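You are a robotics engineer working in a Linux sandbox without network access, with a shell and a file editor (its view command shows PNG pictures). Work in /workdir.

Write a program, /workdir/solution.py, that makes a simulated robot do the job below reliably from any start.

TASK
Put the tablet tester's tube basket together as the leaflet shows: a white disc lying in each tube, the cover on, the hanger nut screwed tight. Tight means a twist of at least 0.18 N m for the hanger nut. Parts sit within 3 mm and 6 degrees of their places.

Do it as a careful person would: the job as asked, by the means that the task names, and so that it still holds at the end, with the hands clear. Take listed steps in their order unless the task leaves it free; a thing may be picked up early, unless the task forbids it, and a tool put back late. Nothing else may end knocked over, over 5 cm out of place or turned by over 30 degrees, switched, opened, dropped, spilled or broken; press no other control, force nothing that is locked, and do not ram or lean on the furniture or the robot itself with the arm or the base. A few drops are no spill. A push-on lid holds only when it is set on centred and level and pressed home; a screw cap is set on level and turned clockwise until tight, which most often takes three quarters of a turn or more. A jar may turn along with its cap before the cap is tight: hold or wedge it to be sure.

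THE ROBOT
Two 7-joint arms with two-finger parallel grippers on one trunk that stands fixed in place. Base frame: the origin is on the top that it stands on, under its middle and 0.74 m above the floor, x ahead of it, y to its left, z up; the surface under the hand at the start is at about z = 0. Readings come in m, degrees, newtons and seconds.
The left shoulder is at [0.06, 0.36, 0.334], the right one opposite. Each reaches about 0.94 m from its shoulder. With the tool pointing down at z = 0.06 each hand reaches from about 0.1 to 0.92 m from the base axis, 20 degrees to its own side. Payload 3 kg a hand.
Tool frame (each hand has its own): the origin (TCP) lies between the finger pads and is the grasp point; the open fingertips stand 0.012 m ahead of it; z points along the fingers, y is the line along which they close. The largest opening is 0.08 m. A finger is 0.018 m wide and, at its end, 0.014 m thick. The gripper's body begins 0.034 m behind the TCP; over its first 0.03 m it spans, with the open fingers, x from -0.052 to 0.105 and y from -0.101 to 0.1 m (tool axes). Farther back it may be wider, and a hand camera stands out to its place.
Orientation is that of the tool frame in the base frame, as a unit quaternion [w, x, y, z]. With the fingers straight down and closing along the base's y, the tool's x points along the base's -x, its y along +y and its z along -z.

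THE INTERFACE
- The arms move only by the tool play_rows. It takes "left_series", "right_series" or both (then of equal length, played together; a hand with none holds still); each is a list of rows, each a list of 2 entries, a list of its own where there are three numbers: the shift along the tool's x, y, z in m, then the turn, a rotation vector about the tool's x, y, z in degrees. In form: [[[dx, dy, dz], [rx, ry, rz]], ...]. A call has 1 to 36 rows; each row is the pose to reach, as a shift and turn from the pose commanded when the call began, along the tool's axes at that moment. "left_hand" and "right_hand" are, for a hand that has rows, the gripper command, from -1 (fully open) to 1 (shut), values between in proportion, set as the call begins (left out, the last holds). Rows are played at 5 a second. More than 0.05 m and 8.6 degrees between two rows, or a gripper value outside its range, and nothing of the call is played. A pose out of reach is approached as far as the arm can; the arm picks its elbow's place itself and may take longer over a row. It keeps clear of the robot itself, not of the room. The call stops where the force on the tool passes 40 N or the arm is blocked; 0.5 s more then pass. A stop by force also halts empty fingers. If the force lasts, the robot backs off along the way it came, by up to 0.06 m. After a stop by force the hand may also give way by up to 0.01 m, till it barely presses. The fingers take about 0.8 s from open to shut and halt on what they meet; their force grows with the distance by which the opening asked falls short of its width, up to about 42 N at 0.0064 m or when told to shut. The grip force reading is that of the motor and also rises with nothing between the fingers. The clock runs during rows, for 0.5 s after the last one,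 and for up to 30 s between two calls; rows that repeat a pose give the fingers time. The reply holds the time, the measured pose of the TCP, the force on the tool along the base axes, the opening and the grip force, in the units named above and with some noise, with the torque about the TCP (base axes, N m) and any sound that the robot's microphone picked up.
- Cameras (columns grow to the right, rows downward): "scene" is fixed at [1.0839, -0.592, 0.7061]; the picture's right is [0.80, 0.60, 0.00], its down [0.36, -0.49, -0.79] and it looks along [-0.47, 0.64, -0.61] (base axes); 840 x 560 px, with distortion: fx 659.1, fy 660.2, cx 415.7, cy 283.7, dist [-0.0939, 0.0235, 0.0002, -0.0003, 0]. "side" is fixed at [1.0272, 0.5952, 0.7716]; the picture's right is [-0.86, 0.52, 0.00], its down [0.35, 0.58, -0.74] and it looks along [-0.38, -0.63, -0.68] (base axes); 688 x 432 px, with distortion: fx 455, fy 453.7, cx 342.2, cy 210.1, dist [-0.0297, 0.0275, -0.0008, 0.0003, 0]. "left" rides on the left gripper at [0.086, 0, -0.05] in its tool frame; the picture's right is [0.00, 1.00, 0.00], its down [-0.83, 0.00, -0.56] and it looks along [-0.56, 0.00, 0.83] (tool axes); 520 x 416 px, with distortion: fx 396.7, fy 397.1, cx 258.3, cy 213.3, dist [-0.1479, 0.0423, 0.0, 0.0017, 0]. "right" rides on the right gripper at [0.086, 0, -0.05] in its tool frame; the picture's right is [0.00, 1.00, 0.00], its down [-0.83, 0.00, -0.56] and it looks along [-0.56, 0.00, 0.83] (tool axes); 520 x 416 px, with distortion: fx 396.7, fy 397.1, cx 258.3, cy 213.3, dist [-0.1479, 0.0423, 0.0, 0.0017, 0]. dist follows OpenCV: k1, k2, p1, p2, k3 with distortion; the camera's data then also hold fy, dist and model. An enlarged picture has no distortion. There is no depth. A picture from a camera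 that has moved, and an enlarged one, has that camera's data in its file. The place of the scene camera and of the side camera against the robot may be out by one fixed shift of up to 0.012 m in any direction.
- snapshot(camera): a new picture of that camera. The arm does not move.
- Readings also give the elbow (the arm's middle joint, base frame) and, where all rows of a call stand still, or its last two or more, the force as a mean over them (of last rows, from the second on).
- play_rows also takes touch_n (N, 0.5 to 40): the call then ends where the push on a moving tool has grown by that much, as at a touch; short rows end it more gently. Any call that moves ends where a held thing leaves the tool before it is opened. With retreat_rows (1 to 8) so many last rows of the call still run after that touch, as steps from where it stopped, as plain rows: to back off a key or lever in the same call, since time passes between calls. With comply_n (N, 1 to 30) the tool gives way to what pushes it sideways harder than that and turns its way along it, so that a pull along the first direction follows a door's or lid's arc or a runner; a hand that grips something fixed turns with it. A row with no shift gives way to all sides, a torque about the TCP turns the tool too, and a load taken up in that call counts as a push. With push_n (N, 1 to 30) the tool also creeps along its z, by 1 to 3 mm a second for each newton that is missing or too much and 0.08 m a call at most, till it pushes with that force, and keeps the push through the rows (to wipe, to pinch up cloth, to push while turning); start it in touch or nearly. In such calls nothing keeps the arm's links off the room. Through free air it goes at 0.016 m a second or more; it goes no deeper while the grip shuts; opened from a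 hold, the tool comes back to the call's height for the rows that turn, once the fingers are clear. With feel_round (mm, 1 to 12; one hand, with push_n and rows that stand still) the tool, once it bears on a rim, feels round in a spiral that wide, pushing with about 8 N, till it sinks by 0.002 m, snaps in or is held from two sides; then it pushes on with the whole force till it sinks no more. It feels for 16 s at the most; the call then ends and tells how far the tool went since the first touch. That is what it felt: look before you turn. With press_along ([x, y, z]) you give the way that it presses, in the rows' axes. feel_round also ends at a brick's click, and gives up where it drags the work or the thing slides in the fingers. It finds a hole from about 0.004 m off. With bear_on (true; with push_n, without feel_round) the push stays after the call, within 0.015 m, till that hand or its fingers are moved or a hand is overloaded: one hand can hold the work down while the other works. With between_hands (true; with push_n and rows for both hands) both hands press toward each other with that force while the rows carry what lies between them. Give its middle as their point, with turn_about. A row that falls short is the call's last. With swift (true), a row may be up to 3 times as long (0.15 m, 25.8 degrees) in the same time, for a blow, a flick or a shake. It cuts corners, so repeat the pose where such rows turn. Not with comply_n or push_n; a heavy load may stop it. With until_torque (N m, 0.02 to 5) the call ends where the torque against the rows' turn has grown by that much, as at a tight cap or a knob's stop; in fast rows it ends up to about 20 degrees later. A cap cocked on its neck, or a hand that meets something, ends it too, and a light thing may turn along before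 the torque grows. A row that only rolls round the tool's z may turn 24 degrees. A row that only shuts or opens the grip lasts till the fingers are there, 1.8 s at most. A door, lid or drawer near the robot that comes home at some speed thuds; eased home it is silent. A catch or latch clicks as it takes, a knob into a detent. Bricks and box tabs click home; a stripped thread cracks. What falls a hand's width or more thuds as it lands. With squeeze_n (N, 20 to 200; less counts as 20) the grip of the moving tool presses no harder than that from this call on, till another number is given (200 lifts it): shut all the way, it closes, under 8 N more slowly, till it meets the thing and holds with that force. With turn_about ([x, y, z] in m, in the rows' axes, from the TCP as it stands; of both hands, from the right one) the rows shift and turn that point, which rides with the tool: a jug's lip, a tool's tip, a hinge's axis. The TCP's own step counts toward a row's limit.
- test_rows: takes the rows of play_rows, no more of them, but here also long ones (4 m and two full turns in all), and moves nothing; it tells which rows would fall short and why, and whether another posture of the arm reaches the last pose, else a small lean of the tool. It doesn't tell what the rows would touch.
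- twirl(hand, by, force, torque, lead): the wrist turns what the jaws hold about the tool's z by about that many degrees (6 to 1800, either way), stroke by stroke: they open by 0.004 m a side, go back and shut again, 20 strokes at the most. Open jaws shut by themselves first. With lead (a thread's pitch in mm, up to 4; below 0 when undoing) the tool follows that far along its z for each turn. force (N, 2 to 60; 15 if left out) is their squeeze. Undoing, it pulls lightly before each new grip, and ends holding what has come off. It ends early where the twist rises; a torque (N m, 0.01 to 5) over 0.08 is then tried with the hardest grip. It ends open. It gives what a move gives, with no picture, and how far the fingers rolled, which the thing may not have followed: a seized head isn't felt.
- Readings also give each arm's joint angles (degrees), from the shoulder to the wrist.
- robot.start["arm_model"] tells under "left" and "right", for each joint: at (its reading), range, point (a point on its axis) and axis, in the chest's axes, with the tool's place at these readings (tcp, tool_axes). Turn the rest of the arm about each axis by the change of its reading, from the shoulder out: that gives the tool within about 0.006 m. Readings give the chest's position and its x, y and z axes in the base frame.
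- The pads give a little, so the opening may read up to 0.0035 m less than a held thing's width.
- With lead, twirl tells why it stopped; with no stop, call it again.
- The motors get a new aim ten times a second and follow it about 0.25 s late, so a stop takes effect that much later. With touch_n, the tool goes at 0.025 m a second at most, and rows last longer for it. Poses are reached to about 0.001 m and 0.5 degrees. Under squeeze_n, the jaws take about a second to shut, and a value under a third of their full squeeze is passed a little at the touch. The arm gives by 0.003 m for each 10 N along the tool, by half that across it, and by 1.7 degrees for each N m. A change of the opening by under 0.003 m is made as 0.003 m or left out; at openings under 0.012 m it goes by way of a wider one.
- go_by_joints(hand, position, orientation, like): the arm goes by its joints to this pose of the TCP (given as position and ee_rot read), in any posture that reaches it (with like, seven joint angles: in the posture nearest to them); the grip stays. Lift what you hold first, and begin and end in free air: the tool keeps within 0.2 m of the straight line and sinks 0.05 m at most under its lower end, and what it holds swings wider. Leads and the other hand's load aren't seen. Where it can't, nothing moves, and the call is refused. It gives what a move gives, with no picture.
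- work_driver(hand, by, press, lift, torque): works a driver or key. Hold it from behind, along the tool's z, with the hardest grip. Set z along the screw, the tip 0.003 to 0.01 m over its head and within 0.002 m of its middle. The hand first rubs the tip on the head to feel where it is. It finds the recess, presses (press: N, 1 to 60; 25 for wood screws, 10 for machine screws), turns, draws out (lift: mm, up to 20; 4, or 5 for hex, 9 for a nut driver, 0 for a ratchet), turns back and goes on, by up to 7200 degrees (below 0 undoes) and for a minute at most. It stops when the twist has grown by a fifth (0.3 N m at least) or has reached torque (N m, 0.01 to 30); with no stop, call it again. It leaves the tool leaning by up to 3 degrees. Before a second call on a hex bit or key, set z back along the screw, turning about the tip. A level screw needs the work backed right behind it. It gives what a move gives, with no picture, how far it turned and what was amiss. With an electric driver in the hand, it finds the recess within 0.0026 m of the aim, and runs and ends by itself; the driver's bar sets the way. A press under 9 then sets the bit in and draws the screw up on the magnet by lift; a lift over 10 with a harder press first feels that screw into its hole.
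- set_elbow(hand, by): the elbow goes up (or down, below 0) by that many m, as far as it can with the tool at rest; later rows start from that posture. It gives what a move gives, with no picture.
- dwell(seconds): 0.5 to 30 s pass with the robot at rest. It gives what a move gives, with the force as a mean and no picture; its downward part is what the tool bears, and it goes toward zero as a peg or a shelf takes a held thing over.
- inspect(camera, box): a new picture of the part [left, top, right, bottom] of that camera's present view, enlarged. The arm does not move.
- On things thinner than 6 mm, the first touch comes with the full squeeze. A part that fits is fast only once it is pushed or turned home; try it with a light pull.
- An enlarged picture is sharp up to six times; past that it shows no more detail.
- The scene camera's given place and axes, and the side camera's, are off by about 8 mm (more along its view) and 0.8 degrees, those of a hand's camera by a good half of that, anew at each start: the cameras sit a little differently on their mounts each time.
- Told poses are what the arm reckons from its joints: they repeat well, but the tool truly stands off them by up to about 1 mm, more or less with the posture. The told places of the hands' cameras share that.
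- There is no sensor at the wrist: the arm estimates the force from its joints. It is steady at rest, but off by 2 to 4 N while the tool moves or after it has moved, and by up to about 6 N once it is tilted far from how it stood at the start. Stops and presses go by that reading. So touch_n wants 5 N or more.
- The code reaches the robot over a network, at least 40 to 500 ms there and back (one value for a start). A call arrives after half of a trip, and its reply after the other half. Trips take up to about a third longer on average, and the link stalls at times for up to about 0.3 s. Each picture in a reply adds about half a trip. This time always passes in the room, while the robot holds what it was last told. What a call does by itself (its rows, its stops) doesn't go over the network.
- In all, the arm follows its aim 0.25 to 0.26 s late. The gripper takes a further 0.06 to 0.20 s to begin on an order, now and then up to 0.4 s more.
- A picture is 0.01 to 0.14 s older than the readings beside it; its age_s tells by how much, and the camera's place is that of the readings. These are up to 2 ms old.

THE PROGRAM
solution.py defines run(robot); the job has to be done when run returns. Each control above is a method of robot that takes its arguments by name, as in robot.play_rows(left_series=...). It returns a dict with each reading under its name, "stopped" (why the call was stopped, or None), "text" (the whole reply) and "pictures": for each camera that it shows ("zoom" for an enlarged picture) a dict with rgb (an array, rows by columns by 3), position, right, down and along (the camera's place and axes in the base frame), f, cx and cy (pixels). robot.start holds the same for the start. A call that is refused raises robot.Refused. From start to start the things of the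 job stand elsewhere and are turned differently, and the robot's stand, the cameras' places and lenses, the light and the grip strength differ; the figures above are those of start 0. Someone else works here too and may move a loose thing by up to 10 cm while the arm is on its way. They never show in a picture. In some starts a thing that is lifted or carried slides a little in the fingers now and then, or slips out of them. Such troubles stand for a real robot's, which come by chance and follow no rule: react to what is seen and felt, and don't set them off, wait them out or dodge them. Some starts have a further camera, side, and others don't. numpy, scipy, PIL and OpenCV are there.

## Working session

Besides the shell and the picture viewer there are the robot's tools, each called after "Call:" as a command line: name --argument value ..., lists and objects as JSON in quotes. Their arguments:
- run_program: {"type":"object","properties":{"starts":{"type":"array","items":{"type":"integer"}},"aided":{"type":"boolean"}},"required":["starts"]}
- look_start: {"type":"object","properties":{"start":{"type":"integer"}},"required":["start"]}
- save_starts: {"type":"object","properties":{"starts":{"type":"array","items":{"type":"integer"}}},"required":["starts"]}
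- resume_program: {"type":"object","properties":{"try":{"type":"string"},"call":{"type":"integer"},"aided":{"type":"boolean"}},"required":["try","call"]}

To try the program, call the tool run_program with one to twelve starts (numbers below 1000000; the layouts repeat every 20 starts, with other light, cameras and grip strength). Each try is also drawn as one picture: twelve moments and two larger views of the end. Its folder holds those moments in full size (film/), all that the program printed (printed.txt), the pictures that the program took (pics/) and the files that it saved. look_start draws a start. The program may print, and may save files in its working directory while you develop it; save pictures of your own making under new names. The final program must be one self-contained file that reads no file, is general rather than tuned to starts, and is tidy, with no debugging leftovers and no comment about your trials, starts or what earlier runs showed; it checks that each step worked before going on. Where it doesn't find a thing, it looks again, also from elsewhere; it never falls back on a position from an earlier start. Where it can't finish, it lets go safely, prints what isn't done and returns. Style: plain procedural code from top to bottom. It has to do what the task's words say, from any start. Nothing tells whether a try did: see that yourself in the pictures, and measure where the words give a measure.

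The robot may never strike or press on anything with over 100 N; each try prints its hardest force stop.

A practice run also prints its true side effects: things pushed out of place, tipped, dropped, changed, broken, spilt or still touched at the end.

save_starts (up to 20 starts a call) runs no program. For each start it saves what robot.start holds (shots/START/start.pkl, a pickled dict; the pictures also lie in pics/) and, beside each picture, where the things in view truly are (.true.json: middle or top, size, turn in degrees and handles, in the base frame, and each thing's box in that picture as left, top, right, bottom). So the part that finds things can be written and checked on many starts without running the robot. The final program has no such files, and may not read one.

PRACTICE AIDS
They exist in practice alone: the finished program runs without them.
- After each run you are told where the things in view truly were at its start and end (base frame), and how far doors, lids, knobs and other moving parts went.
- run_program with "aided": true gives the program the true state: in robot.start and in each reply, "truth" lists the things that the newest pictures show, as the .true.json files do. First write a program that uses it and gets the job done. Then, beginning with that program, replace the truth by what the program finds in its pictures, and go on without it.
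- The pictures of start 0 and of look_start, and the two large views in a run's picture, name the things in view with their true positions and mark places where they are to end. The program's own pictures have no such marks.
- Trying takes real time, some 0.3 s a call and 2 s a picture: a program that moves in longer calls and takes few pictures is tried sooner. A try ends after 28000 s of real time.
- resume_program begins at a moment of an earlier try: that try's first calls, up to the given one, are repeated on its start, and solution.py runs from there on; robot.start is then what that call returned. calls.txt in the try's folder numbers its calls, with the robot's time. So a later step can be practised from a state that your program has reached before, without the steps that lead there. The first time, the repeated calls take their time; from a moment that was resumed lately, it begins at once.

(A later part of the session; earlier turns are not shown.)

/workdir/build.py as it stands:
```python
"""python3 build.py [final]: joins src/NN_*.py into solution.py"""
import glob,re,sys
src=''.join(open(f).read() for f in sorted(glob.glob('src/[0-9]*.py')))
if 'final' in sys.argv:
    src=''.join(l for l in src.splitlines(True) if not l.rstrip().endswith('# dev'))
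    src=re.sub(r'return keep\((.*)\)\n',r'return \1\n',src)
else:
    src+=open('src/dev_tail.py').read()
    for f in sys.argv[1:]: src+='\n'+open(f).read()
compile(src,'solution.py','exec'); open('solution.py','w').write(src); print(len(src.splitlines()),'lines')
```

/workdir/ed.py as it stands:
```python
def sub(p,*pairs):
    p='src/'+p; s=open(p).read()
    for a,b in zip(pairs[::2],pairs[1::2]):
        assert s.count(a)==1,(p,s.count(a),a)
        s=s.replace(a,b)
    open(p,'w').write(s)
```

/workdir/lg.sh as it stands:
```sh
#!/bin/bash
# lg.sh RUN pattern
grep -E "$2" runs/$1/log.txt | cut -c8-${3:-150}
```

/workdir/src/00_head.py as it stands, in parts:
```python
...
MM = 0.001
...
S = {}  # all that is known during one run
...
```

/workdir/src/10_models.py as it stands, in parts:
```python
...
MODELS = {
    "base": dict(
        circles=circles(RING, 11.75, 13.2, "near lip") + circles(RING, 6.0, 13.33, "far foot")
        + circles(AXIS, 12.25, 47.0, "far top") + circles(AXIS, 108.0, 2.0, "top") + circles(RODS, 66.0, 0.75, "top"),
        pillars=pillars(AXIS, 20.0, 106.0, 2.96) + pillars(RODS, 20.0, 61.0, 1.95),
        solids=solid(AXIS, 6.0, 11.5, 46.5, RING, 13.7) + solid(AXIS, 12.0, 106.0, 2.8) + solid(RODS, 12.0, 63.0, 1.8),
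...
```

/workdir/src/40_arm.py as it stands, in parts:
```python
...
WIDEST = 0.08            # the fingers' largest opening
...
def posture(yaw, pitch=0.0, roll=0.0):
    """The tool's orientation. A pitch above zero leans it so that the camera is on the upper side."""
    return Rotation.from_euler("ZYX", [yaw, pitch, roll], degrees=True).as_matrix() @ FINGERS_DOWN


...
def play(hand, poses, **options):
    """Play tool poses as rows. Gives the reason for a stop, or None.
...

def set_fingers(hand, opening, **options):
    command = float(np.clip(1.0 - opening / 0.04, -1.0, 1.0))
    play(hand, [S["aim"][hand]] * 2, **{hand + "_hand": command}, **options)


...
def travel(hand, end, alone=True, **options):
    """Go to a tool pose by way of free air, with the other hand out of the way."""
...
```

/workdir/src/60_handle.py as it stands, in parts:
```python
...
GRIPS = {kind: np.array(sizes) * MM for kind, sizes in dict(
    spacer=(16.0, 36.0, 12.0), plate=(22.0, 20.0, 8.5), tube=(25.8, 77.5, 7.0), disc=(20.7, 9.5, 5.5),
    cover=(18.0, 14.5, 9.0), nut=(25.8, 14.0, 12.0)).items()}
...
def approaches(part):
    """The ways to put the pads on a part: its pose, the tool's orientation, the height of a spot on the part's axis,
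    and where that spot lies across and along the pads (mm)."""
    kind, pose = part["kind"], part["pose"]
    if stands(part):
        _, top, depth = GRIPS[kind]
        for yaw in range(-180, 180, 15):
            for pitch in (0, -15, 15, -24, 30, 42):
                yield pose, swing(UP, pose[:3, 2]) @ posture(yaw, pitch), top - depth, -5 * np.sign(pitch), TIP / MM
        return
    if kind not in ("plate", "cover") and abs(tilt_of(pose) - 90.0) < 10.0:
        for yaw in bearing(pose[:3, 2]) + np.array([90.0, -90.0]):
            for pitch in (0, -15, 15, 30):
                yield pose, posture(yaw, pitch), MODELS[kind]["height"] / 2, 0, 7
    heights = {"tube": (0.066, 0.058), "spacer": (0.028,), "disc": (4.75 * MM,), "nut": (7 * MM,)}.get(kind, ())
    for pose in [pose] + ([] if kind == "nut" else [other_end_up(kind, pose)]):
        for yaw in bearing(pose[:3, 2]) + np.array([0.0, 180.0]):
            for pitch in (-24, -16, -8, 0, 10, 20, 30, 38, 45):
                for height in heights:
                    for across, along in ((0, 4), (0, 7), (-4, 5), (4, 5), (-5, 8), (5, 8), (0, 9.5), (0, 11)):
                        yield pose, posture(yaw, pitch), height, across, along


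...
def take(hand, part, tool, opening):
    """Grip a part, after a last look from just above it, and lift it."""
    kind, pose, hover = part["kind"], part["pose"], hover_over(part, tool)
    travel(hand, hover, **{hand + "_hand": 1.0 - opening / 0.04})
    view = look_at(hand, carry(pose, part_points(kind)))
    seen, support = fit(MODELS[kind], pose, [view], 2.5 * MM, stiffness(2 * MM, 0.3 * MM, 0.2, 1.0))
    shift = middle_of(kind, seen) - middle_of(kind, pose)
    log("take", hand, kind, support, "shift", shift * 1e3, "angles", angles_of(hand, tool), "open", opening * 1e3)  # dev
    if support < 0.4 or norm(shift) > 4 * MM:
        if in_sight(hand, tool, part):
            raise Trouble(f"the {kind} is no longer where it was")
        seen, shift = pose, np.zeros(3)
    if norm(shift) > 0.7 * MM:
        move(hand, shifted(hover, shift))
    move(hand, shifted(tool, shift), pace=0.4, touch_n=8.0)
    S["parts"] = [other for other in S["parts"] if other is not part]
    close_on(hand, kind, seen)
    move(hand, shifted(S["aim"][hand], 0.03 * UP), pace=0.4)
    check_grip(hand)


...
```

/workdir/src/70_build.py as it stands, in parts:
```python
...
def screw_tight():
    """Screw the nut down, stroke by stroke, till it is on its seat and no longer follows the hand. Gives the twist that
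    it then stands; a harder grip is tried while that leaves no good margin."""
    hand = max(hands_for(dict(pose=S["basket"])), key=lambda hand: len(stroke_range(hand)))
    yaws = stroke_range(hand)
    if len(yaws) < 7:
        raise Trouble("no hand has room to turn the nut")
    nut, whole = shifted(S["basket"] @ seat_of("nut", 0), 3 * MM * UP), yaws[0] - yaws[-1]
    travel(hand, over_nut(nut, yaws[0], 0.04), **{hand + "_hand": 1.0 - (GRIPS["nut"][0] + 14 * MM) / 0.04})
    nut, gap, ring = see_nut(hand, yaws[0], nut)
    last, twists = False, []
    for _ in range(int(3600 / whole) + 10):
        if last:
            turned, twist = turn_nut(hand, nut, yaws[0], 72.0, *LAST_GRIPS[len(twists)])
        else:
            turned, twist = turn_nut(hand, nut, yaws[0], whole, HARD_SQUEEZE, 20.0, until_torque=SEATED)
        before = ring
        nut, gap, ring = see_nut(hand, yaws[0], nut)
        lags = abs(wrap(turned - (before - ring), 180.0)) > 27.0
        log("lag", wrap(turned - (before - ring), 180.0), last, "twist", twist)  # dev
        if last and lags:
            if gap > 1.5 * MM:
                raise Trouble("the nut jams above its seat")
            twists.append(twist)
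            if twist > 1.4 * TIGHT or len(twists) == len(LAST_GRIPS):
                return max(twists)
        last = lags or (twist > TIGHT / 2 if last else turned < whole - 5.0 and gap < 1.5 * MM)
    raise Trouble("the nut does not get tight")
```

```bash
cd /workdir; ./lg.sh 046_start132 " stroke |lag |gripped" 200 | tail -18; echo; ./lg.sh 047_start132 " stroke |lag |gripped" 200 | tail -9; for f in runs/04[0-5]_start*/printed.txt; do tail -1 $f | grep -o "at 0\.[0-9]*" | cut -c4- | tr '\n' ' '; done
```

```text
c599 v160 gripped 25.20 21.00 in hand [-0.30 -0.01 10.08] [-0.00 0.00 -1.00]
c600 v160 stroke False 215.61 [572.37 24.73 117.81] [573.80 24.60 117.11] [-3.90 4.40 18.90] -0.25 25.20
c605 v161 lag -0.01 False twist 0.00
c608 v161 gripped 24.80 20.60 in hand [0.27 0.01 9.74] [-0.00 -0.00 -1.00]
c609 v161 stroke True 104.65 [573.09 24.69 116.45] [574.30 24.70 116.81] [-0.40 2.20 2.70] 0.05 24.80
c613 v162 lag 5.50 False twist -0.01
c616 v162 gripped 25.50 20.90 in hand [0.54 0.00 10.02] [-0.00 -0.00 -1.00]
c617 v162 stroke False 71.38 [574.07 24.94 117.21] [577.60 22.00 116.71] [3.40 0.60 24.40] 0.25 24.80
c623 v163 lag 21.90 True twist 0.25
c626 v163 gripped 25.50 21.00 in hand [0.24 -0.02 9.34] [0.00 0.00 -1.00]
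c627 v163 stroke False 71.70 [577.41 20.78 116.35] [580.70 18.90 116.51] [-1.20 3.90 27.60] 0.18 24.80
c633 v164 lag 74.13 True twist 0.22
c636 v164 gripped 25.50 20.90 in hand [0.40 -0.02 9.56] [-0.00 0.00 -1.00]
c637 v164 stroke False 71.74 [578.53 21.80 116.61] [581.60 18.90 116.71] [-0.40 -2.10 26.70] 0.10 25.20
c643 v165 lag 72.34 True twist 0.19
c646 v165 gripped 25.50 21.00 in hand [-0.10 0.01 10.25] [0.00 -0.00 -1.00]
c647 v165 stroke False 71.42 [578.77 21.41 115.84] [582.40 19.20 116.51] [-1.90 2.30 29.60] 0.08 25.20
c653 v166 lag 70.91 True twist 0.22

c704 v117 gripped 24.80 21.40 in hand [-0.07 -0.02 9.64] [-0.00 0.00 -1.00]
c705 v117 stroke False 216.11 [572.61 24.80 117.30] [574.20 24.60 116.91] [-0.50 4.00 20.20] -0.07 24.80
c710 v118 lag 0.40 False twist -0.03
c713 v118 gripped 25.20 21.00 in hand [-0.24 0.01 9.24] [-0.01 -0.00 -1.00]
c714 v118 stroke True 146.83 [573.11 24.43 116.69] [574.40 24.20 116.71] [-1.90 -1.00 2.40] -0.02 24.80
c718 v119 lag 3.60 False twist 0.01
c721 v119 gripped 25.20 20.50 in hand [0.16 -0.00 9.78] [0.00 0.00 -1.00]
c722 v119 stroke False 71.13 [574.17 23.84 116.71] [578.30 22.70 116.41] [0.20 4.90 28.40] 0.40 25.20
c728 v120 lag 63.79 True twist 0.40
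0.28 0.24 0.31 0.28 0.50 0.26 0.45 0.30 0.22 0.35 0.38 0.33 0.35 0.43 0.63 0.31 0.27 0.33 0.37 0.33 0.24 0.47 0.22 0.32 0.35 0.51 0.36 0.58 0.40 0.26 0.42 0.41 0.48 0.44 0.35 
```

```bash
cd /workdir; for d in runs/044_start* runs/040_start*; do echo "$(basename $d) $(grep gripped $d/log.txt | awk '{print $6}' | sed -n '1p;3p;9p' | tr '\n' ' ') | $(grep gripped $d/log.txt | awk '{print $6}' | tail -4| tr '\n' ' ') | $(grep ' lag ' $d/log.txt | tail -4 | awk '{printf "%s/%s/%s ", int($5), substr($6,1,1), $8}')"; done
```

```text
044_start115 20.80 20.40 20.90  | 35.10 35.30 34.80 27.30  | -1/F/0.00 -2/F/-0.04 1/F/0.02 65/T/0.35 
044_start116 20.40 20.90 19.70  | 34.10 34.20 29.20 34.00  | -4/F/-0.01 15/F/0.04 54/T/0.18 61/T/0.43 
044_start117 25.30 23.10 24.00  | 39.70 39.60 27.70 40.20  | -2/F/-0.08 0/F/0.11 55/T/-0.02 57/T/0.63 
044_start118 21.20 22.50 22.80  | 33.20 32.70 33.50 32.40  | 0/F/0.10 23/F/0.04 42/T/0.13 71/T/0.31 
044_start119 23.10 24.40 24.70  | 28.00 27.80 28.60 28.00  | 1/F/0.00 9/F/0.00 22/F/0.01 61/T/0.27 
044_start120 21.90 20.20 20.90  | 33.70 34.10 29.60 34.20  | -5/F/-0.01 4/F/0.09 64/T/0.19 65/T/0.33 
044_start121 23.50 22.90 22.00  | 30.40 29.80 29.80 30.00  | 0/F/-0.04 -4/F/-0.01 12/F/0.07 49/T/0.37 
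044_start122 20.70 21.40 20.70  | 21.20 21.30 20.70 21.10  | 0/F/-0.02 -2/F/-0.04 67/F/0.37 67/T/0.33 
044_start123 23.90 23.90 24.50  | 23.60 23.90 23.70 24.10  | -2/F/-0.04 0/F/-0.02 9/F/-0.01 61/T/0.24 
044_start124 24.50 24.20 24.90  | 31.70 31.90 32.30 31.70  | 0/F/-0.03 11/F/0.03 -8/F/0.04 38/T/0.47 
044_start125 25.30 24.80 25.20  | 25.00 24.80 24.60 24.60  | 1/F/-0.02 65/F/0.20 65/T/0.15 70/T/0.22 
044_start126 23.80 21.90 22.70  | 29.30 28.80 29.00 28.60  | 7/F/0.01 7/F/0.03 50/T/0.19 75/T/0.32 
040_start103 24.10 23.80 23.60  | 23.60 23.50 24.40 24.30  | -2/F/0.03 6/F/0.03 44/T/0.19 69/T/0.28 
040_start104 20.90 20.90 20.10  | 35.40 35.30 35.10 27.70  | 1/F/-0.05 -4/F/0.03 0/F/-0.03 47/T/0.24 
040_start105 26.30 22.70 22.40  | 33.40 33.20 32.60 33.30  | 3/F/-0.08 8/F/-0.06 1/F/0.09 51/T/0.31 
040_start106 21.10 21.90 22.10  | 29.20 30.10 30.00 30.40  | -5/F/-0.06 2/F/-0.03 10/F/0.02 37/T/0.28 
040_start107 21.10 22.40 22.20  | 37.70 37.80 37.70 30.00  | 13/F/0.01 0/F/0.00 11/F/0.04 43/T/0.50 
040_start108 21.70 22.60 23.40  | 29.80 29.80 29.40 30.40  | -2/F/0.00 3/F/0.07 2/F/0.00 43/T/0.26 
040_start109 24.10 25.10 24.80  | 32.20 31.80 31.70 32.40  | -2/F/-0.04 1/F/0.09 11/F/0.02 50/T/0.45 
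040_start110 27.10 27.10 27.30  | 27.60 27.10 27.00 27.20  | 8/F/0.04 -1/F/0.00 1/F/0.06 61/T/0.30 
040_start111 22.70 24.10 22.40  | 39.10 38.50 39.20 26.70  | 0/F/-0.02 -7/F/0.08 6/F/0.07 54/T/0.22 
040_start112 22.00 21.70 22.00  | 22.40 22.40 21.80 21.70  | -2/F/0.03 -1/F/0.01 2/F/-0.02 50/T/0.35 
040_start113 25.10 23.70 23.60  | 31.10 30.50 31.10 31.10  | 0/F/0.08 8/F/-0.02 58/F/0.31 80/T/0.38 
040_start114 20.80 20.80 21.50  | 21.20 20.70 20.70 21.10  | -1/F/-0.03 2/F/-0.05 -7/F/0.03 51/T/0.33 
```

```bash
cd /workdir; cat ed.py; cat > t38.py <<'EOT'
from ed import sub
sub('60_handle.py', "            for pitch in (0, -15, 15, 30):\n                yield pose, posture(yaw, pitch), MODELS", "            for pitch in range(-24, 37, 6):\n                yield pose, posture(yaw, pitch), MODELS",
    'travel(hand, hover, **{hand + "_hand": 1.0 - opening / 0.04})', 'travel(hand, hover, **fingers_at(hand, opening))')
sub('40_arm.py', '''def set_fingers(hand, opening, **options):
    command = float(np.clip(1.0 - opening / 0.04, -1.0, 1.0))
    play(hand, [S["aim"][hand]] * 2, **{hand + "_hand": command}, **options)
''', '''def fingers_at(hand, opening):
    """The option of play_rows that sets the fingers to this opening."""
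    return {hand + "_hand": float(np.clip(1.0 - 2.0 * opening / WIDEST, -1.0, 1.0))}


def set_fingers(hand, opening, **options):
    play(hand, [S["aim"][hand]] * 2, **fingers_at(hand, opening), **options)
''')
sub('70_build.py', '**{hand + "_hand": 1.0 - opening / 0.04})', '**fingers_at(hand, opening))',
    '**{hand + "_hand": 1.0 - (GRIPS["nut"][0] + 14 * MM) / 0.04})', '**fingers_at(hand, GRIPS["nut"][0] + 14 * MM))')
EOT
python3 t38.py; grep -n '_hand"' src/[0-9]*.py; python3 build.py; (timeout 1500 python3 dry.py real > dry_real.txt 2>&1 &) ; cat src/50_look.py
```

```text
def sub(p,*pairs):
    p='src/'+p; s=open(p).read()
    for a,b in zip(pairs[::2],pairs[1::2]):
        assert s.count(a)==1,(p,s.count(a),a)
        s=s.replace(a,b)
    open(p,'w').write(s)
src/40_arm.py:234:    return {hand + "_hand": float(np.clip(1.0 - 2.0 * opening / WIDEST, -1.0, 1.0))}
src/50_look.py:72:            travel(hand, tool, **({} if S["held"][hand] else {hand + "_hand": -1.0}))
2328 lines


# ---------------------------------------------------------------- looking

# Where a hand's camera goes to survey its side of the table: ahead, outwards, and the tool's pitch.
SURVEY = ((0.43, 0.07, 34), (0.43, 0.23, 34), (0.43, 0.39, 34), (0.63, 0.39, 20), (0.62, 0.23, 20), (0.60, 0.07, 18))


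def snapshot(hand):
    return keep(make_view(hand, S["robot"].snapshot(camera=hand)["pictures"][hand]))


def look_at(hand, points, margin=8 * MM):
    """An enlarged picture that takes in these points."""
    whole = dict(S["whole view"][hand], told=S["tool"][hand] @ S["mount"][hand])
    size = np.array(whole["rgb"].shape[1::-1], float)
    pixels, depth = project(whole, np.reshape(points, (-1, 3)))
    pad = (margin * whole["focal"][0] / depth)[:, None]
    low, high = np.clip((pixels - pad).min(axis=0), 0, size), np.clip((pixels + pad).max(axis=0), 0, size)
    half = size / 2 * np.clip(((high - low) / size).max(), 0.17, 1.0)
    middle = np.clip((low + high) / 2, half, size - half)
    reply = S["robot"].inspect(camera=hand, box=[int(edge) for edge in np.r_[middle - half, middle + half]])
    return keep(make_view(hand, reply["pictures"]["zoom"]))


def viewpoint(hand, place, yaw, pitch, distance, ahead=0.0):
    """The tool pose that has the place at a distance from the camera, so many degrees above the picture's middle."""
    camera = frame([0, 0, 0], posture(yaw, pitch)) @ S["mount"][hand]
    sight = turn(camera[:3, 0], ahead) @ camera[:3, 2]
    return frame(place - distance * sight - camera[:3, 3], posture(yaw, pitch))


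def clear_view(hand, tool, place, but=None):
    """Whether the hand can be at this pose and see the place from there."""
    eye = (tool @ S["mount"][hand])[:3, 3]
    sight = np.linspace(place + 0.025 * unit(eye - place), eye, 24)
    return (min(hand_room(tool, opening_of(hand), obstacles())) > 0.02 and arm_fits(hand, tool)
            and room_at(sight, obstacles(but, basket=but is not None), floor=False).min() > 8 * MM)


def views_round(hand, place, points, count, but=None, distance=0.24):
    """Enlarged pictures of the points from as many sides, well apart."""
    views, sights = [], []
    for _ in range(count):
        options = []
        for yaw in range(-180, 180, 20):
            for pitch in (0.0, 15.0, 30.0):
                tool = lifted(hand, viewpoint(hand, place, yaw, pitch, distance, 4.0), TRAVEL)
                sight = (tool @ S["mount"][hand])[:3, 3] - place
                apart = min([angle_between(sight, other) for other in sights] + [38.0])
                effort = abs(angles_of(hand, tool)[0] - angles_of(hand, S["tool"][hand])[0])
                options.append((effort / 12 + pitch / 5 - apart, tool, sight))
        options.sort(key=lambda option: option[0])
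        for _, tool, sight in options:
            if clear_view(hand, tool, place, but):
                break
        else:
            raise Trouble(f"the {hand} hand finds nowhere to look from")
        travel(hand, tool)
        views.append(look_at(hand, points))
        sights.append(sight)
    return views


def survey_views(shift):
    """Pictures of the whole table from above, by each hand on its own side."""
    views = []
    for hand in sorted(HANDS, key=lambda hand: S["tool"][hand][1, 3] * SIDE[hand]):
        for x, y, pitch in SURVEY:
            eye = np.array([x + shift[0], (y + shift[1]) * SIDE[hand], 0.42])
            tool = frame(eye - posture(0.0, pitch) @ S["mount"][hand][:3, 3], posture(0.0, pitch))
            travel(hand, tool, **({} if S["held"][hand] else {hand + "_hand": -1.0}))
            views.append(snapshot(hand))
    return views


def calibrate(hand):
    """Learn from views of the base how the hand's camera sits on its mount, and by how much the arm tells its height
    too low. Gives whether the base was there."""
    points = carry(S["basket"], np.r_[56 * MM * heading(45.0 * np.arange(8)), [0.115 * UP]])
    middle = carry(S["basket"], 0.03 * UP)
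    views = views_round(hand, middle, points, 4, distance=0.27)
    for yaw, pitch in ((0.0, 30.0), (0.0, 15.0)):
        tool = viewpoint(hand, middle, yaw, pitch, 0.38, -6.0)
        if clear_view(hand, tool, middle):
            travel(hand, tool)
            views.append(look_at(hand, points))
            break
    results, before = [], S["mount error"][hand]
    for spin in (0.0, 60.0):
        pose = spun(resting("base", S["basket"][:3, 3]), bearing(S["basket"][:3, 0]) + spin)
        S["mount error"][hand] = before
        pose, support = fit_mount(MODELS["base"], pose, views, 5 * MM, stiffness(0.02, 0.003, 0.15, 3.0))
        results.append((support, pose, S["mount error"][hand]))
    support, pose, error = max(results, key=lambda result: result[0])
    log("calibrate", hand, [r[0] for r in results], pose[:3, 3] * 1e3, bearing(pose[:3, 0]), difference(error, np.eye(4)) * [1e3, 1e3, 1e3, 57.3, 57.3, 57.3])  # dev
    S["mount error"][hand] = error if support > 0.68 else before
    if support > 0.68:
        S["sag"][hand] = float(np.clip(MAT_TOP - pose[2, 3], -2.5 * MM, 2.5 * MM))
        S["basket"] = shifted(pose, S["sag"][hand] * UP)
        for poses in (S["aim"], S["tool"]):
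            poses[hand] = shifted(poses[hand], S["sag"][hand] * UP)
        S["calibrated"].add(hand)
    return support > 0.68
```

```bash
cd /workdir; python3 - <<'EOT'
from ed import sub
sub('50_look.py','{hand + "_hand": -1.0}))','fingers_at(hand, WIDEST)))')
EOT
sleep 540; cat dry_real.txt | cut -c1-150
```

```text
80 leaf=-1 limit=11 q3=-52 sets=8 swivel=-16 wall=59 ok 38s tu di 
81 leaf=1 limit=10 q3=-55 sets=12 swivel=-29 wall=59 ok 63s nu~ tu~ tu tu nu 
82 leaf=-12 limit=12 q3=-51 sets=10 swivel=-30 wall=7 ok 40s nu tu di 
83 leaf=15 limit=16 q3=-34 sets=6 swivel=-16 wall=59 ok 41s nu~ di nu 
84 leaf=16 limit=14 q3=-30 sets=14 swivel=-14 wall=59 ok 53s nu tu pl tu 
85 leaf=28 limit=13 q3=-30 sets=11 swivel=-16 wall=59 ok 30s nu 
86 leaf=22 limit=9 q3=-54 sets=9 swivel=-31 wall=44 ok 44s nu~ tu di nu 
87 leaf=28 limit=15 q3=-45 sets=12 swivel=-25 wall=59 ok 45s nu~ di di nu 
88 leaf=24 limit=15 q3=-49 sets=16 swivel=-15 wall=59 ok 35s nu di tu 
89 leaf=-2 limit=15 q3=-47 sets=10 swivel=-15 wall=59 ok 38s nu~ di di nu 
90 leaf=-6 limit=14 q3=-33 sets=5 swivel=-21 wall=59 ok 36s nu~ nu 
91 leaf=30 limit=8 q3=-43 sets=14 swivel=-26 wall=59 ok 33s nu~ noIK noIK noIK noIK nu 
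92 leaf=29 limit=13 q3=-50 sets=7 swivel=-29 wall=59 ok 33s di di 
93 leaf=28 limit=10 q3=-35 sets=11 swivel=-15 wall=59 ok 43s nu tu~ tu 
94 leaf=9 limit=12 q3=-35 sets=10 swivel=-21 wall=59 ok 36s nu di co 
95 leaf=33 limit=11 q3=-56 sets=18 swivel=-16 wall=59 ok 44s nu~ nu tu di 
96 leaf=51 limit=9 q3=-49 sets=11 swivel=-23 wall=59 ok 67s di tu nu~ di nu 
97 leaf=-4 limit=10 q3=-40 sets=8 swivel=-16 wall=59 ok 80s di tu tu nu~ nu tu 
98 leaf=28 limit=9 q3=-46 sets=9 swivel=-28 wall=59 ok 46s nu~ di nu 
99 leaf=8 limit=14 q3=-36 sets=17 swivel=-23 wall=59 ok 45s nu~ di nu 
100 leaf=-1 limit=10 q3=-44 sets=10 swivel=-13 wall=59 ok 37s tu di 
101 leaf=35 limit=10 q3=-49 sets=12 swivel=-23 wall=59 ok 49s nu~ tu tu nu 
102 leaf=-15 limit=12 q3=-49 sets=11 swivel=-29 wall=4 ok 39s nu tu di 
103 leaf=16 limit=15 q3=-34 sets=15 swivel=-19 wall=59 ok 37s nu~ nu di 
```

```bash
cd /workdir; cat dry.py; cat dry_real.txt | tail -n +25 | cut -c1-150
```

```text
"""planner dry run without the simulator: python3 dry.py seeds... (seed<20: real layout; else random)"""
from dv import *
import time,io,contextlib,copy
F=pickle.load(open('furn.pkl','rb')); F2=pickle.load(open('furn2.pkl','rb'))
class Refused(Exception): pass
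class Robot:
    Refused=Refused
    def __init__(s,n): s.start=pickle.load(open(f'shots/{n}/start.pkl','rb'))
EV=[]; NOTE=note
Q={}; WORST={}
def follow1(hand,q,tool):
    for it in range(2):
        reached,points,axes=arm_chain(hand,q)
        miss=np.r_[tool[:3,3]-reached[:3,3],0.3*cv2.Rodrigues(tool[:3,:3]@reached[:3,:3].T)[0].ravel()]
        J=np.c_[np.cross(axes,reached[:3,3]-points),0.3*axes].T
        q=q+np.degrees(J.T@np.linalg.solve(J@J.T+1e-5*np.eye(6),miss))
    return q
def swivel(h,pts):
    s,e,w=pts[0],pts[3],pts[4]
    a=unit(w-s); up=unit(UP-a*a[2]); out=np.cross(up,a)*SIDE[h]
    return np.degrees(np.arctan2((e-s)@out,(e-s)@up))
BALLS=np.array([(360,0,60),(300,0,60),(240,0,60),(180,40,55),(120,75,45),(60,80,45),(0,75,58),(0,0,58)])*MM
def track(hand,q):
    Q[hand]=q; tool,p,a=arm_chain(hand,q)
    S['now'][hand+'_joint angles']=q; S['now'][hand+'_elbow']=p[3]
    c=np.r_[p[4]+SIDE[hand]*(BALLS[:,:1]*a[4]-BALLS[:,1:2]*a[5]),[p[3]+.05*a[3],p[3]-.05*a[3]],carry(tool,[[0,.08,-.07],[0,-.08,-.07],[.096,0,-.067],[0,0,-.2]])]; r=np.r_[BALLS[:,2],.06,.06,.03,.03,.015,.05]
    wall=S['mat'][0][1,3]-S['mat'][1][1]-0.255
    vals=dict(leaf=(room_at(c[:10],obstacles())-r[:10]).min()*1e3,wall=(outside(c[:,0]-.38,c[:,1]-wall)-r).min()*1e3,swivel=-abs(swivel(hand,p)),q3=-abs(q[2]),
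      limit=np.minimum(q-[-164,-99,-164,6,-164,-33,-209],[164,99,164,174,164,179,119]-q).min())
    for k,v in vals.items(): WORST[k]=min(WORST.get(k,1e9),v)
def mset_elbow(hand,by):
    WORST['sets']=WORST.get('sets',0)+1
    q=Q[hand]
    for _ in range(200):
        reached,points,axes=arm_chain(hand,q); s0=swivel(hand,points)
        if abs(s0)<8: break
        n=np.linalg.svd(np.c_[np.cross(axes,reached[:3,3]-points),0.3*axes].T)[2][-1]*2
        q=min((follow1(hand,q+k*n,S['tool'][hand]) for k in (1,-1)),key=lambda q:abs(swivel(hand,arm_chain(hand,q)[1])))
        track(hand,q)
    return dict(S['now'],stopped=None)
Robot.set_elbow=staticmethod(mset_elbow)
def mplay(hand,poses,**o):
    for p in poses: track(hand,follow1(hand,Q[hand],p))
    S['aim'][hand]=S['tool'][hand]=poses[-1]
    c=o.get(hand+'_hand')
    if c is not None: S['now'][hand+'_grip_width']=0.04*(1-c)
    for p in poses[::3]:
        if solve_arm(hand,p) is None and p[2,3]<0.25: EV.append('noIK')
    return None
def mclose(hand,kind,pose,squeeze=None):
    ih=invert(S['tool'][hand])@pose; w=width_of(kind,ih); S['now'][hand+'_grip_width']=w-0.001
    S['held'][hand]={'kind':kind,'in hand':ih,'as gripped':ih,'down':UP,'pitch':angles_of(hand,S['tool'][hand])[1]}
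def mlog(*a):
    if a[0]=='stand aside': EV.append(a[2][:2]+('' if a[5] else '~'))
    if a[0]=='TROUBLE': EV.append('!'+str(a[1]))
def mscrew():
    hand = max(hands_for(dict(pose=S["basket"])), key=lambda hand: len(stroke_range(hand))); yaws=stroke_range(hand)
    if len(yaws)<10: EV.append('range%d'%len(yaws))
    travel(hand, over_nut(S["basket"] @ seat_of("nut", 0), yaws[0], 0.043))
    for y in (yaws[0],yaws[-1],yaws[0]): move(hand, over_nut(S['basket'] @ seat_of('nut', 0), y, 0.0))
    return 1.0
G.update(snapshot=lambda h:None,play=mplay,close_on=mclose,log=mlog,keep=lambda v:v,checkpoint=lambda:None,against=lambda *a:'',screw_tight=mscrew,stroke=lambda *a,**k:False,
    look_at=lambda hand,*a,**k:dict(hand=hand,tool=S['tool'][hand]),fit=lambda m,p,*a,**k:(p,1.0),survey=lambda:None,get_clear=lambda:None,take_stock=lambda k:None,see_held=lambda *a:None,see_basket=lambda *a:None,see_seat=lambda k,n,*a:S['basket']@seat_of(k,n),
    part_in_basket=lambda h,k,n:S['basket']@seat_of(k,n))
def random_layout(rng,f):
    mat,half=f['mat']; S['pegs']=f['pegs']; S['parts']=[]
    def ok(kind,pose,gap):
        pts=carry(pose,part_points(kind)); pts[:,2]=0.012
        cyl=[(frame(np.r_[c[0][:2,3],0]) if tilt_of(c[0])<20 else shifted(c[0],[0,0,0.012-c[0][2,3]]),c[1],c[2]-0.02*(tilt_of(c[0])<20),c[3]+0.02*(tilt_of(c[0])<20)) for c in obstacles()]
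        mid=middle_of(kind,pose)*[1,1,0]+[0,0,0.012]
        return room_at(np.r_[pts,[mid]],cyl,floor=False).min()>gap and room_at(np.array([mid]),cyl,floor=False).min()>MODELS[kind]['radius']+gap
    while True:
        S.pop('basket',None); b=carry(mat,[rng.uniform(-.09,.09),rng.uniform(-.06,.04),0])
        if ok('base',frame(b),0.03): break
    S['basket']=frame(b,turn(UP,rng.uniform(0,360)))
    for kind in ['plate','cover','nut','spacer']+['tube']*6+['disc']*6:
        for tries in range(2000):
            lo,hi={'plate':(0,.25),'cover':(0,.36),'nut':(-.15,.1),'spacer':(-.12,.12),'tube':(-.4,.05),'disc':(-.02,.38)}[kind]
            place=carry(mat,[rng.uniform(-.15,.15),rng.uniform(lo,hi),0])
            if kind in('nut','spacer') and from_basket(place)>0.145: continue
            lying=rng.random()<{'nut':.8,'tube':.1,'disc':.06}.get(kind,0)
            if beyond_mat(place)>-MODELS[kind]['radius']*0.6 and beyond_mat(place)<MODELS[kind]['radius']*1.1:
                ps=resting_poses(kind,place)
                if (kind=='disc' and .0065>beyond_mat(place)>.0045) or (kind in('plate','cover') and .008>beyond_mat(place)>0): pose=ps[-1]
                else: continue
            else: pose=resting(kind,place,heading(rng.uniform(0,360)) if lying else UP)
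            pose=pose@frame([0,0,0],turn(UP,rng.uniform(0,360)))
            if lying and kind in('tube','nut') and len({ground(p) for p in carry(pose,part_points(kind))})>1: continue
            if ok(kind,pose,0.018): S['parts'].append(dict(kind=kind,pose=pose,support=.9)); break
def sketch(seed):
    im=np.full((400,600,3),235,np.uint8); c=S['basket'][:3,3]
    P=lambda p:np.round(np.stack([300-(p[...,1]-c[1])*1e3*.75,200-(p[...,0]-0.56)*1e3*.75],-1)).astype(np.int32)
    mat,h=S['mat']; cv2.fillConvexPoly(im,P(carry(mat,[[a*h[0],b*h[1],0] for a,b in((1,1),(1,-1),(-1,-1),(-1,1))])),(150,200,150))
    cv2.polylines(im,[P(carry(S['leaflet'],[[0,.21,0],[0,-.21,0],[-.12,-.21,0],[-.12,.21,0]]))],True,(0,0,0),2)
    cv2.circle(im,tuple(P(c)),35,(200,50,0),-1)
    for r in carry(S['basket'],RODS): cv2.circle(im,tuple(P(r)),3,(255,255,255),-1)
    for p in S['pegs']: cv2.circle(im,tuple(P(p)),7,(0,0,0),-1)
    for p in S['parts']:
        cv2.fillConvexPoly(im,cv2.convexHull(P(carry(p['pose'],part_points(p['kind'])))),dict(nut=(0,170,220),tube=(255,200,100),disc=(255,255,255),plate=(255,0,0)).get(p['kind'],(120,120,120)))
        if tilt_of(p['pose'])>4: cv2.putText(im,'%d'%tilt_of(p['pose']),tuple(P(p['pose'][:3,3])),0,.4,(0,0,255),1)
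    cv2.putText(im,'%d @%d'%(seed,len(S['fitted'])),(5,20),0,.7,(0,0,255),2); return im
def one(seed):
    G['note']=NOTE; del EV[:]; rng=np.random.default_rng(seed); n=seed%20 if seed in F or seed in F2 else list(F)[seed%len(F)]; f=copy.deepcopy(F2.get(seed) or F[n])
    begin(Robot(n)); S['now']=dict(S['now']); S.update(surveys=1,mat=f['mat'],leaflet=f['leaflet'],table=f['table'],basket=f['basket'],parts=f['parts'],pegs=f['pegs'])
    S['wall']=find_wall()
    if seed in F2: S['fitted']=f['fitted']
    elif seed>=20: random_layout(rng,f)
    else:
        for p in S['parts']:
            p['support']=.9
            if tilt_of(p['pose'])<4: p['pose']=level(p['pose'],MAT_TOP*(p['pose'][2,3]>0.0045))
            if p['pose'][2,2]<-0.2: p['pose']=other_end_up(p['kind'],p['pose'])
    WORST.clear(); G['note']=lambda r:r
    for h in HANDS: Q[h]=np.array(S['now'][h+'_joint angles'])
    t0=time.time(); G['MAX_MISHAPS']=1
    with contextlib.redirect_stdout(io.StringIO()):
        try:
            for sh in SURVEY_SHIFTS: survey_views(sh)
        except Trouble as e: EV.append('!!survey '+str(e))
        work()
    if len(S['fitted'])<16: cv2.imwrite('v/dry%d.png'%seed,sketch(seed)); pickle.dump({k:v for k,v in S.items() if k not in('robot','whole view')},open('v/dry%d.pkl'%seed,'wb'))
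    left=[(p['kind'],(middle_of(p['kind'],p['pose'])*1e3).round().astype(int).tolist(),round(tilt_of(p['pose'])),'d',round(1e3*from_basket(middle_of(p['kind'],p['pose'])))) for p in S['parts'] if len(S['fitted'])<16 and p['kind']==STEPS[len(S['fitted'])][0]]
    return '%d %s %s %.0fs %s %s'%(seed,' '.join('%s=%d'%kv for kv in sorted(WORST.items())),'ok' if len(S['fitted'])==16 else 'FAIL@%d'%len(S['fitted']),time.time()-t0,' '.join(dict.fromkeys(EV)) if len(EV)>9 else ' '.join(EV),left or '')
if __name__=='__main__':
    from multiprocessing import Pool
    seeds=[s for a in sys.argv[1:] for s in (sorted(F2) if a=='real' else range(*map(int,a.split('-'))) if '-' in a else [int(a)])]
    with Pool(2) as P:
        for r in P.imap(one,seeds,1): print(r[:220],flush=True)
```

```bash
cd /workdir; sleep 300; tail -n +25 dry_real.txt | cut -c1-150; pgrep -f dry.py | wc -l; python3 build.py final; awk 'length>120' solution.py | wc -l; grep -n "log(\|# dev\|keep(" solution.py; python3 -m pyflakes solution.py 2>&1 | head
```

```text
104 leaf=11 limit=14 q3=-32 sets=6 swivel=-14 wall=59 ok 54s nu pl tu~ tu tu 
105 leaf=33 limit=17 q3=-37 sets=7 swivel=-18 wall=59 ok 29s nu 
106 leaf=23 limit=8 q3=-57 sets=10 swivel=-34 wall=44 ok 52s nu~ tu di noIK noIK nu 
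107 leaf=15 limit=16 q3=-44 sets=15 swivel=-24 wall=59 ok 52s nu~ di di nu 
108 leaf=25 limit=15 q3=-47 sets=15 swivel=-18 wall=59 ok 48s nu di tu 
109 leaf=-3 limit=15 q3=-51 sets=13 swivel=-31 wall=59 ok 46s nu~ di di nu 
110 leaf=8 limit=14 q3=-34 sets=6 swivel=-18 wall=59 ok 49s nu~ nu 
111 leaf=20 limit=8 q3=-54 sets=8 swivel=-36 wall=59 ok 37s nu~ noIK noIK noIK noIK nu 
112 leaf=37 limit=12 q3=-44 sets=10 swivel=-25 wall=59 ok 33s di di 
113 leaf=47 limit=10 q3=-30 sets=10 swivel=-12 wall=59 ok 38s nu tu 
114 leaf=8 limit=13 q3=-36 sets=16 swivel=-21 wall=59 ok 36s nu di co 
0
2238 lines
0
492:    light, reddish, bluish = (red + green + blue) / 3, np.log(red / green), np.log(blue / green)
python3.13: No module named pyflakes
```

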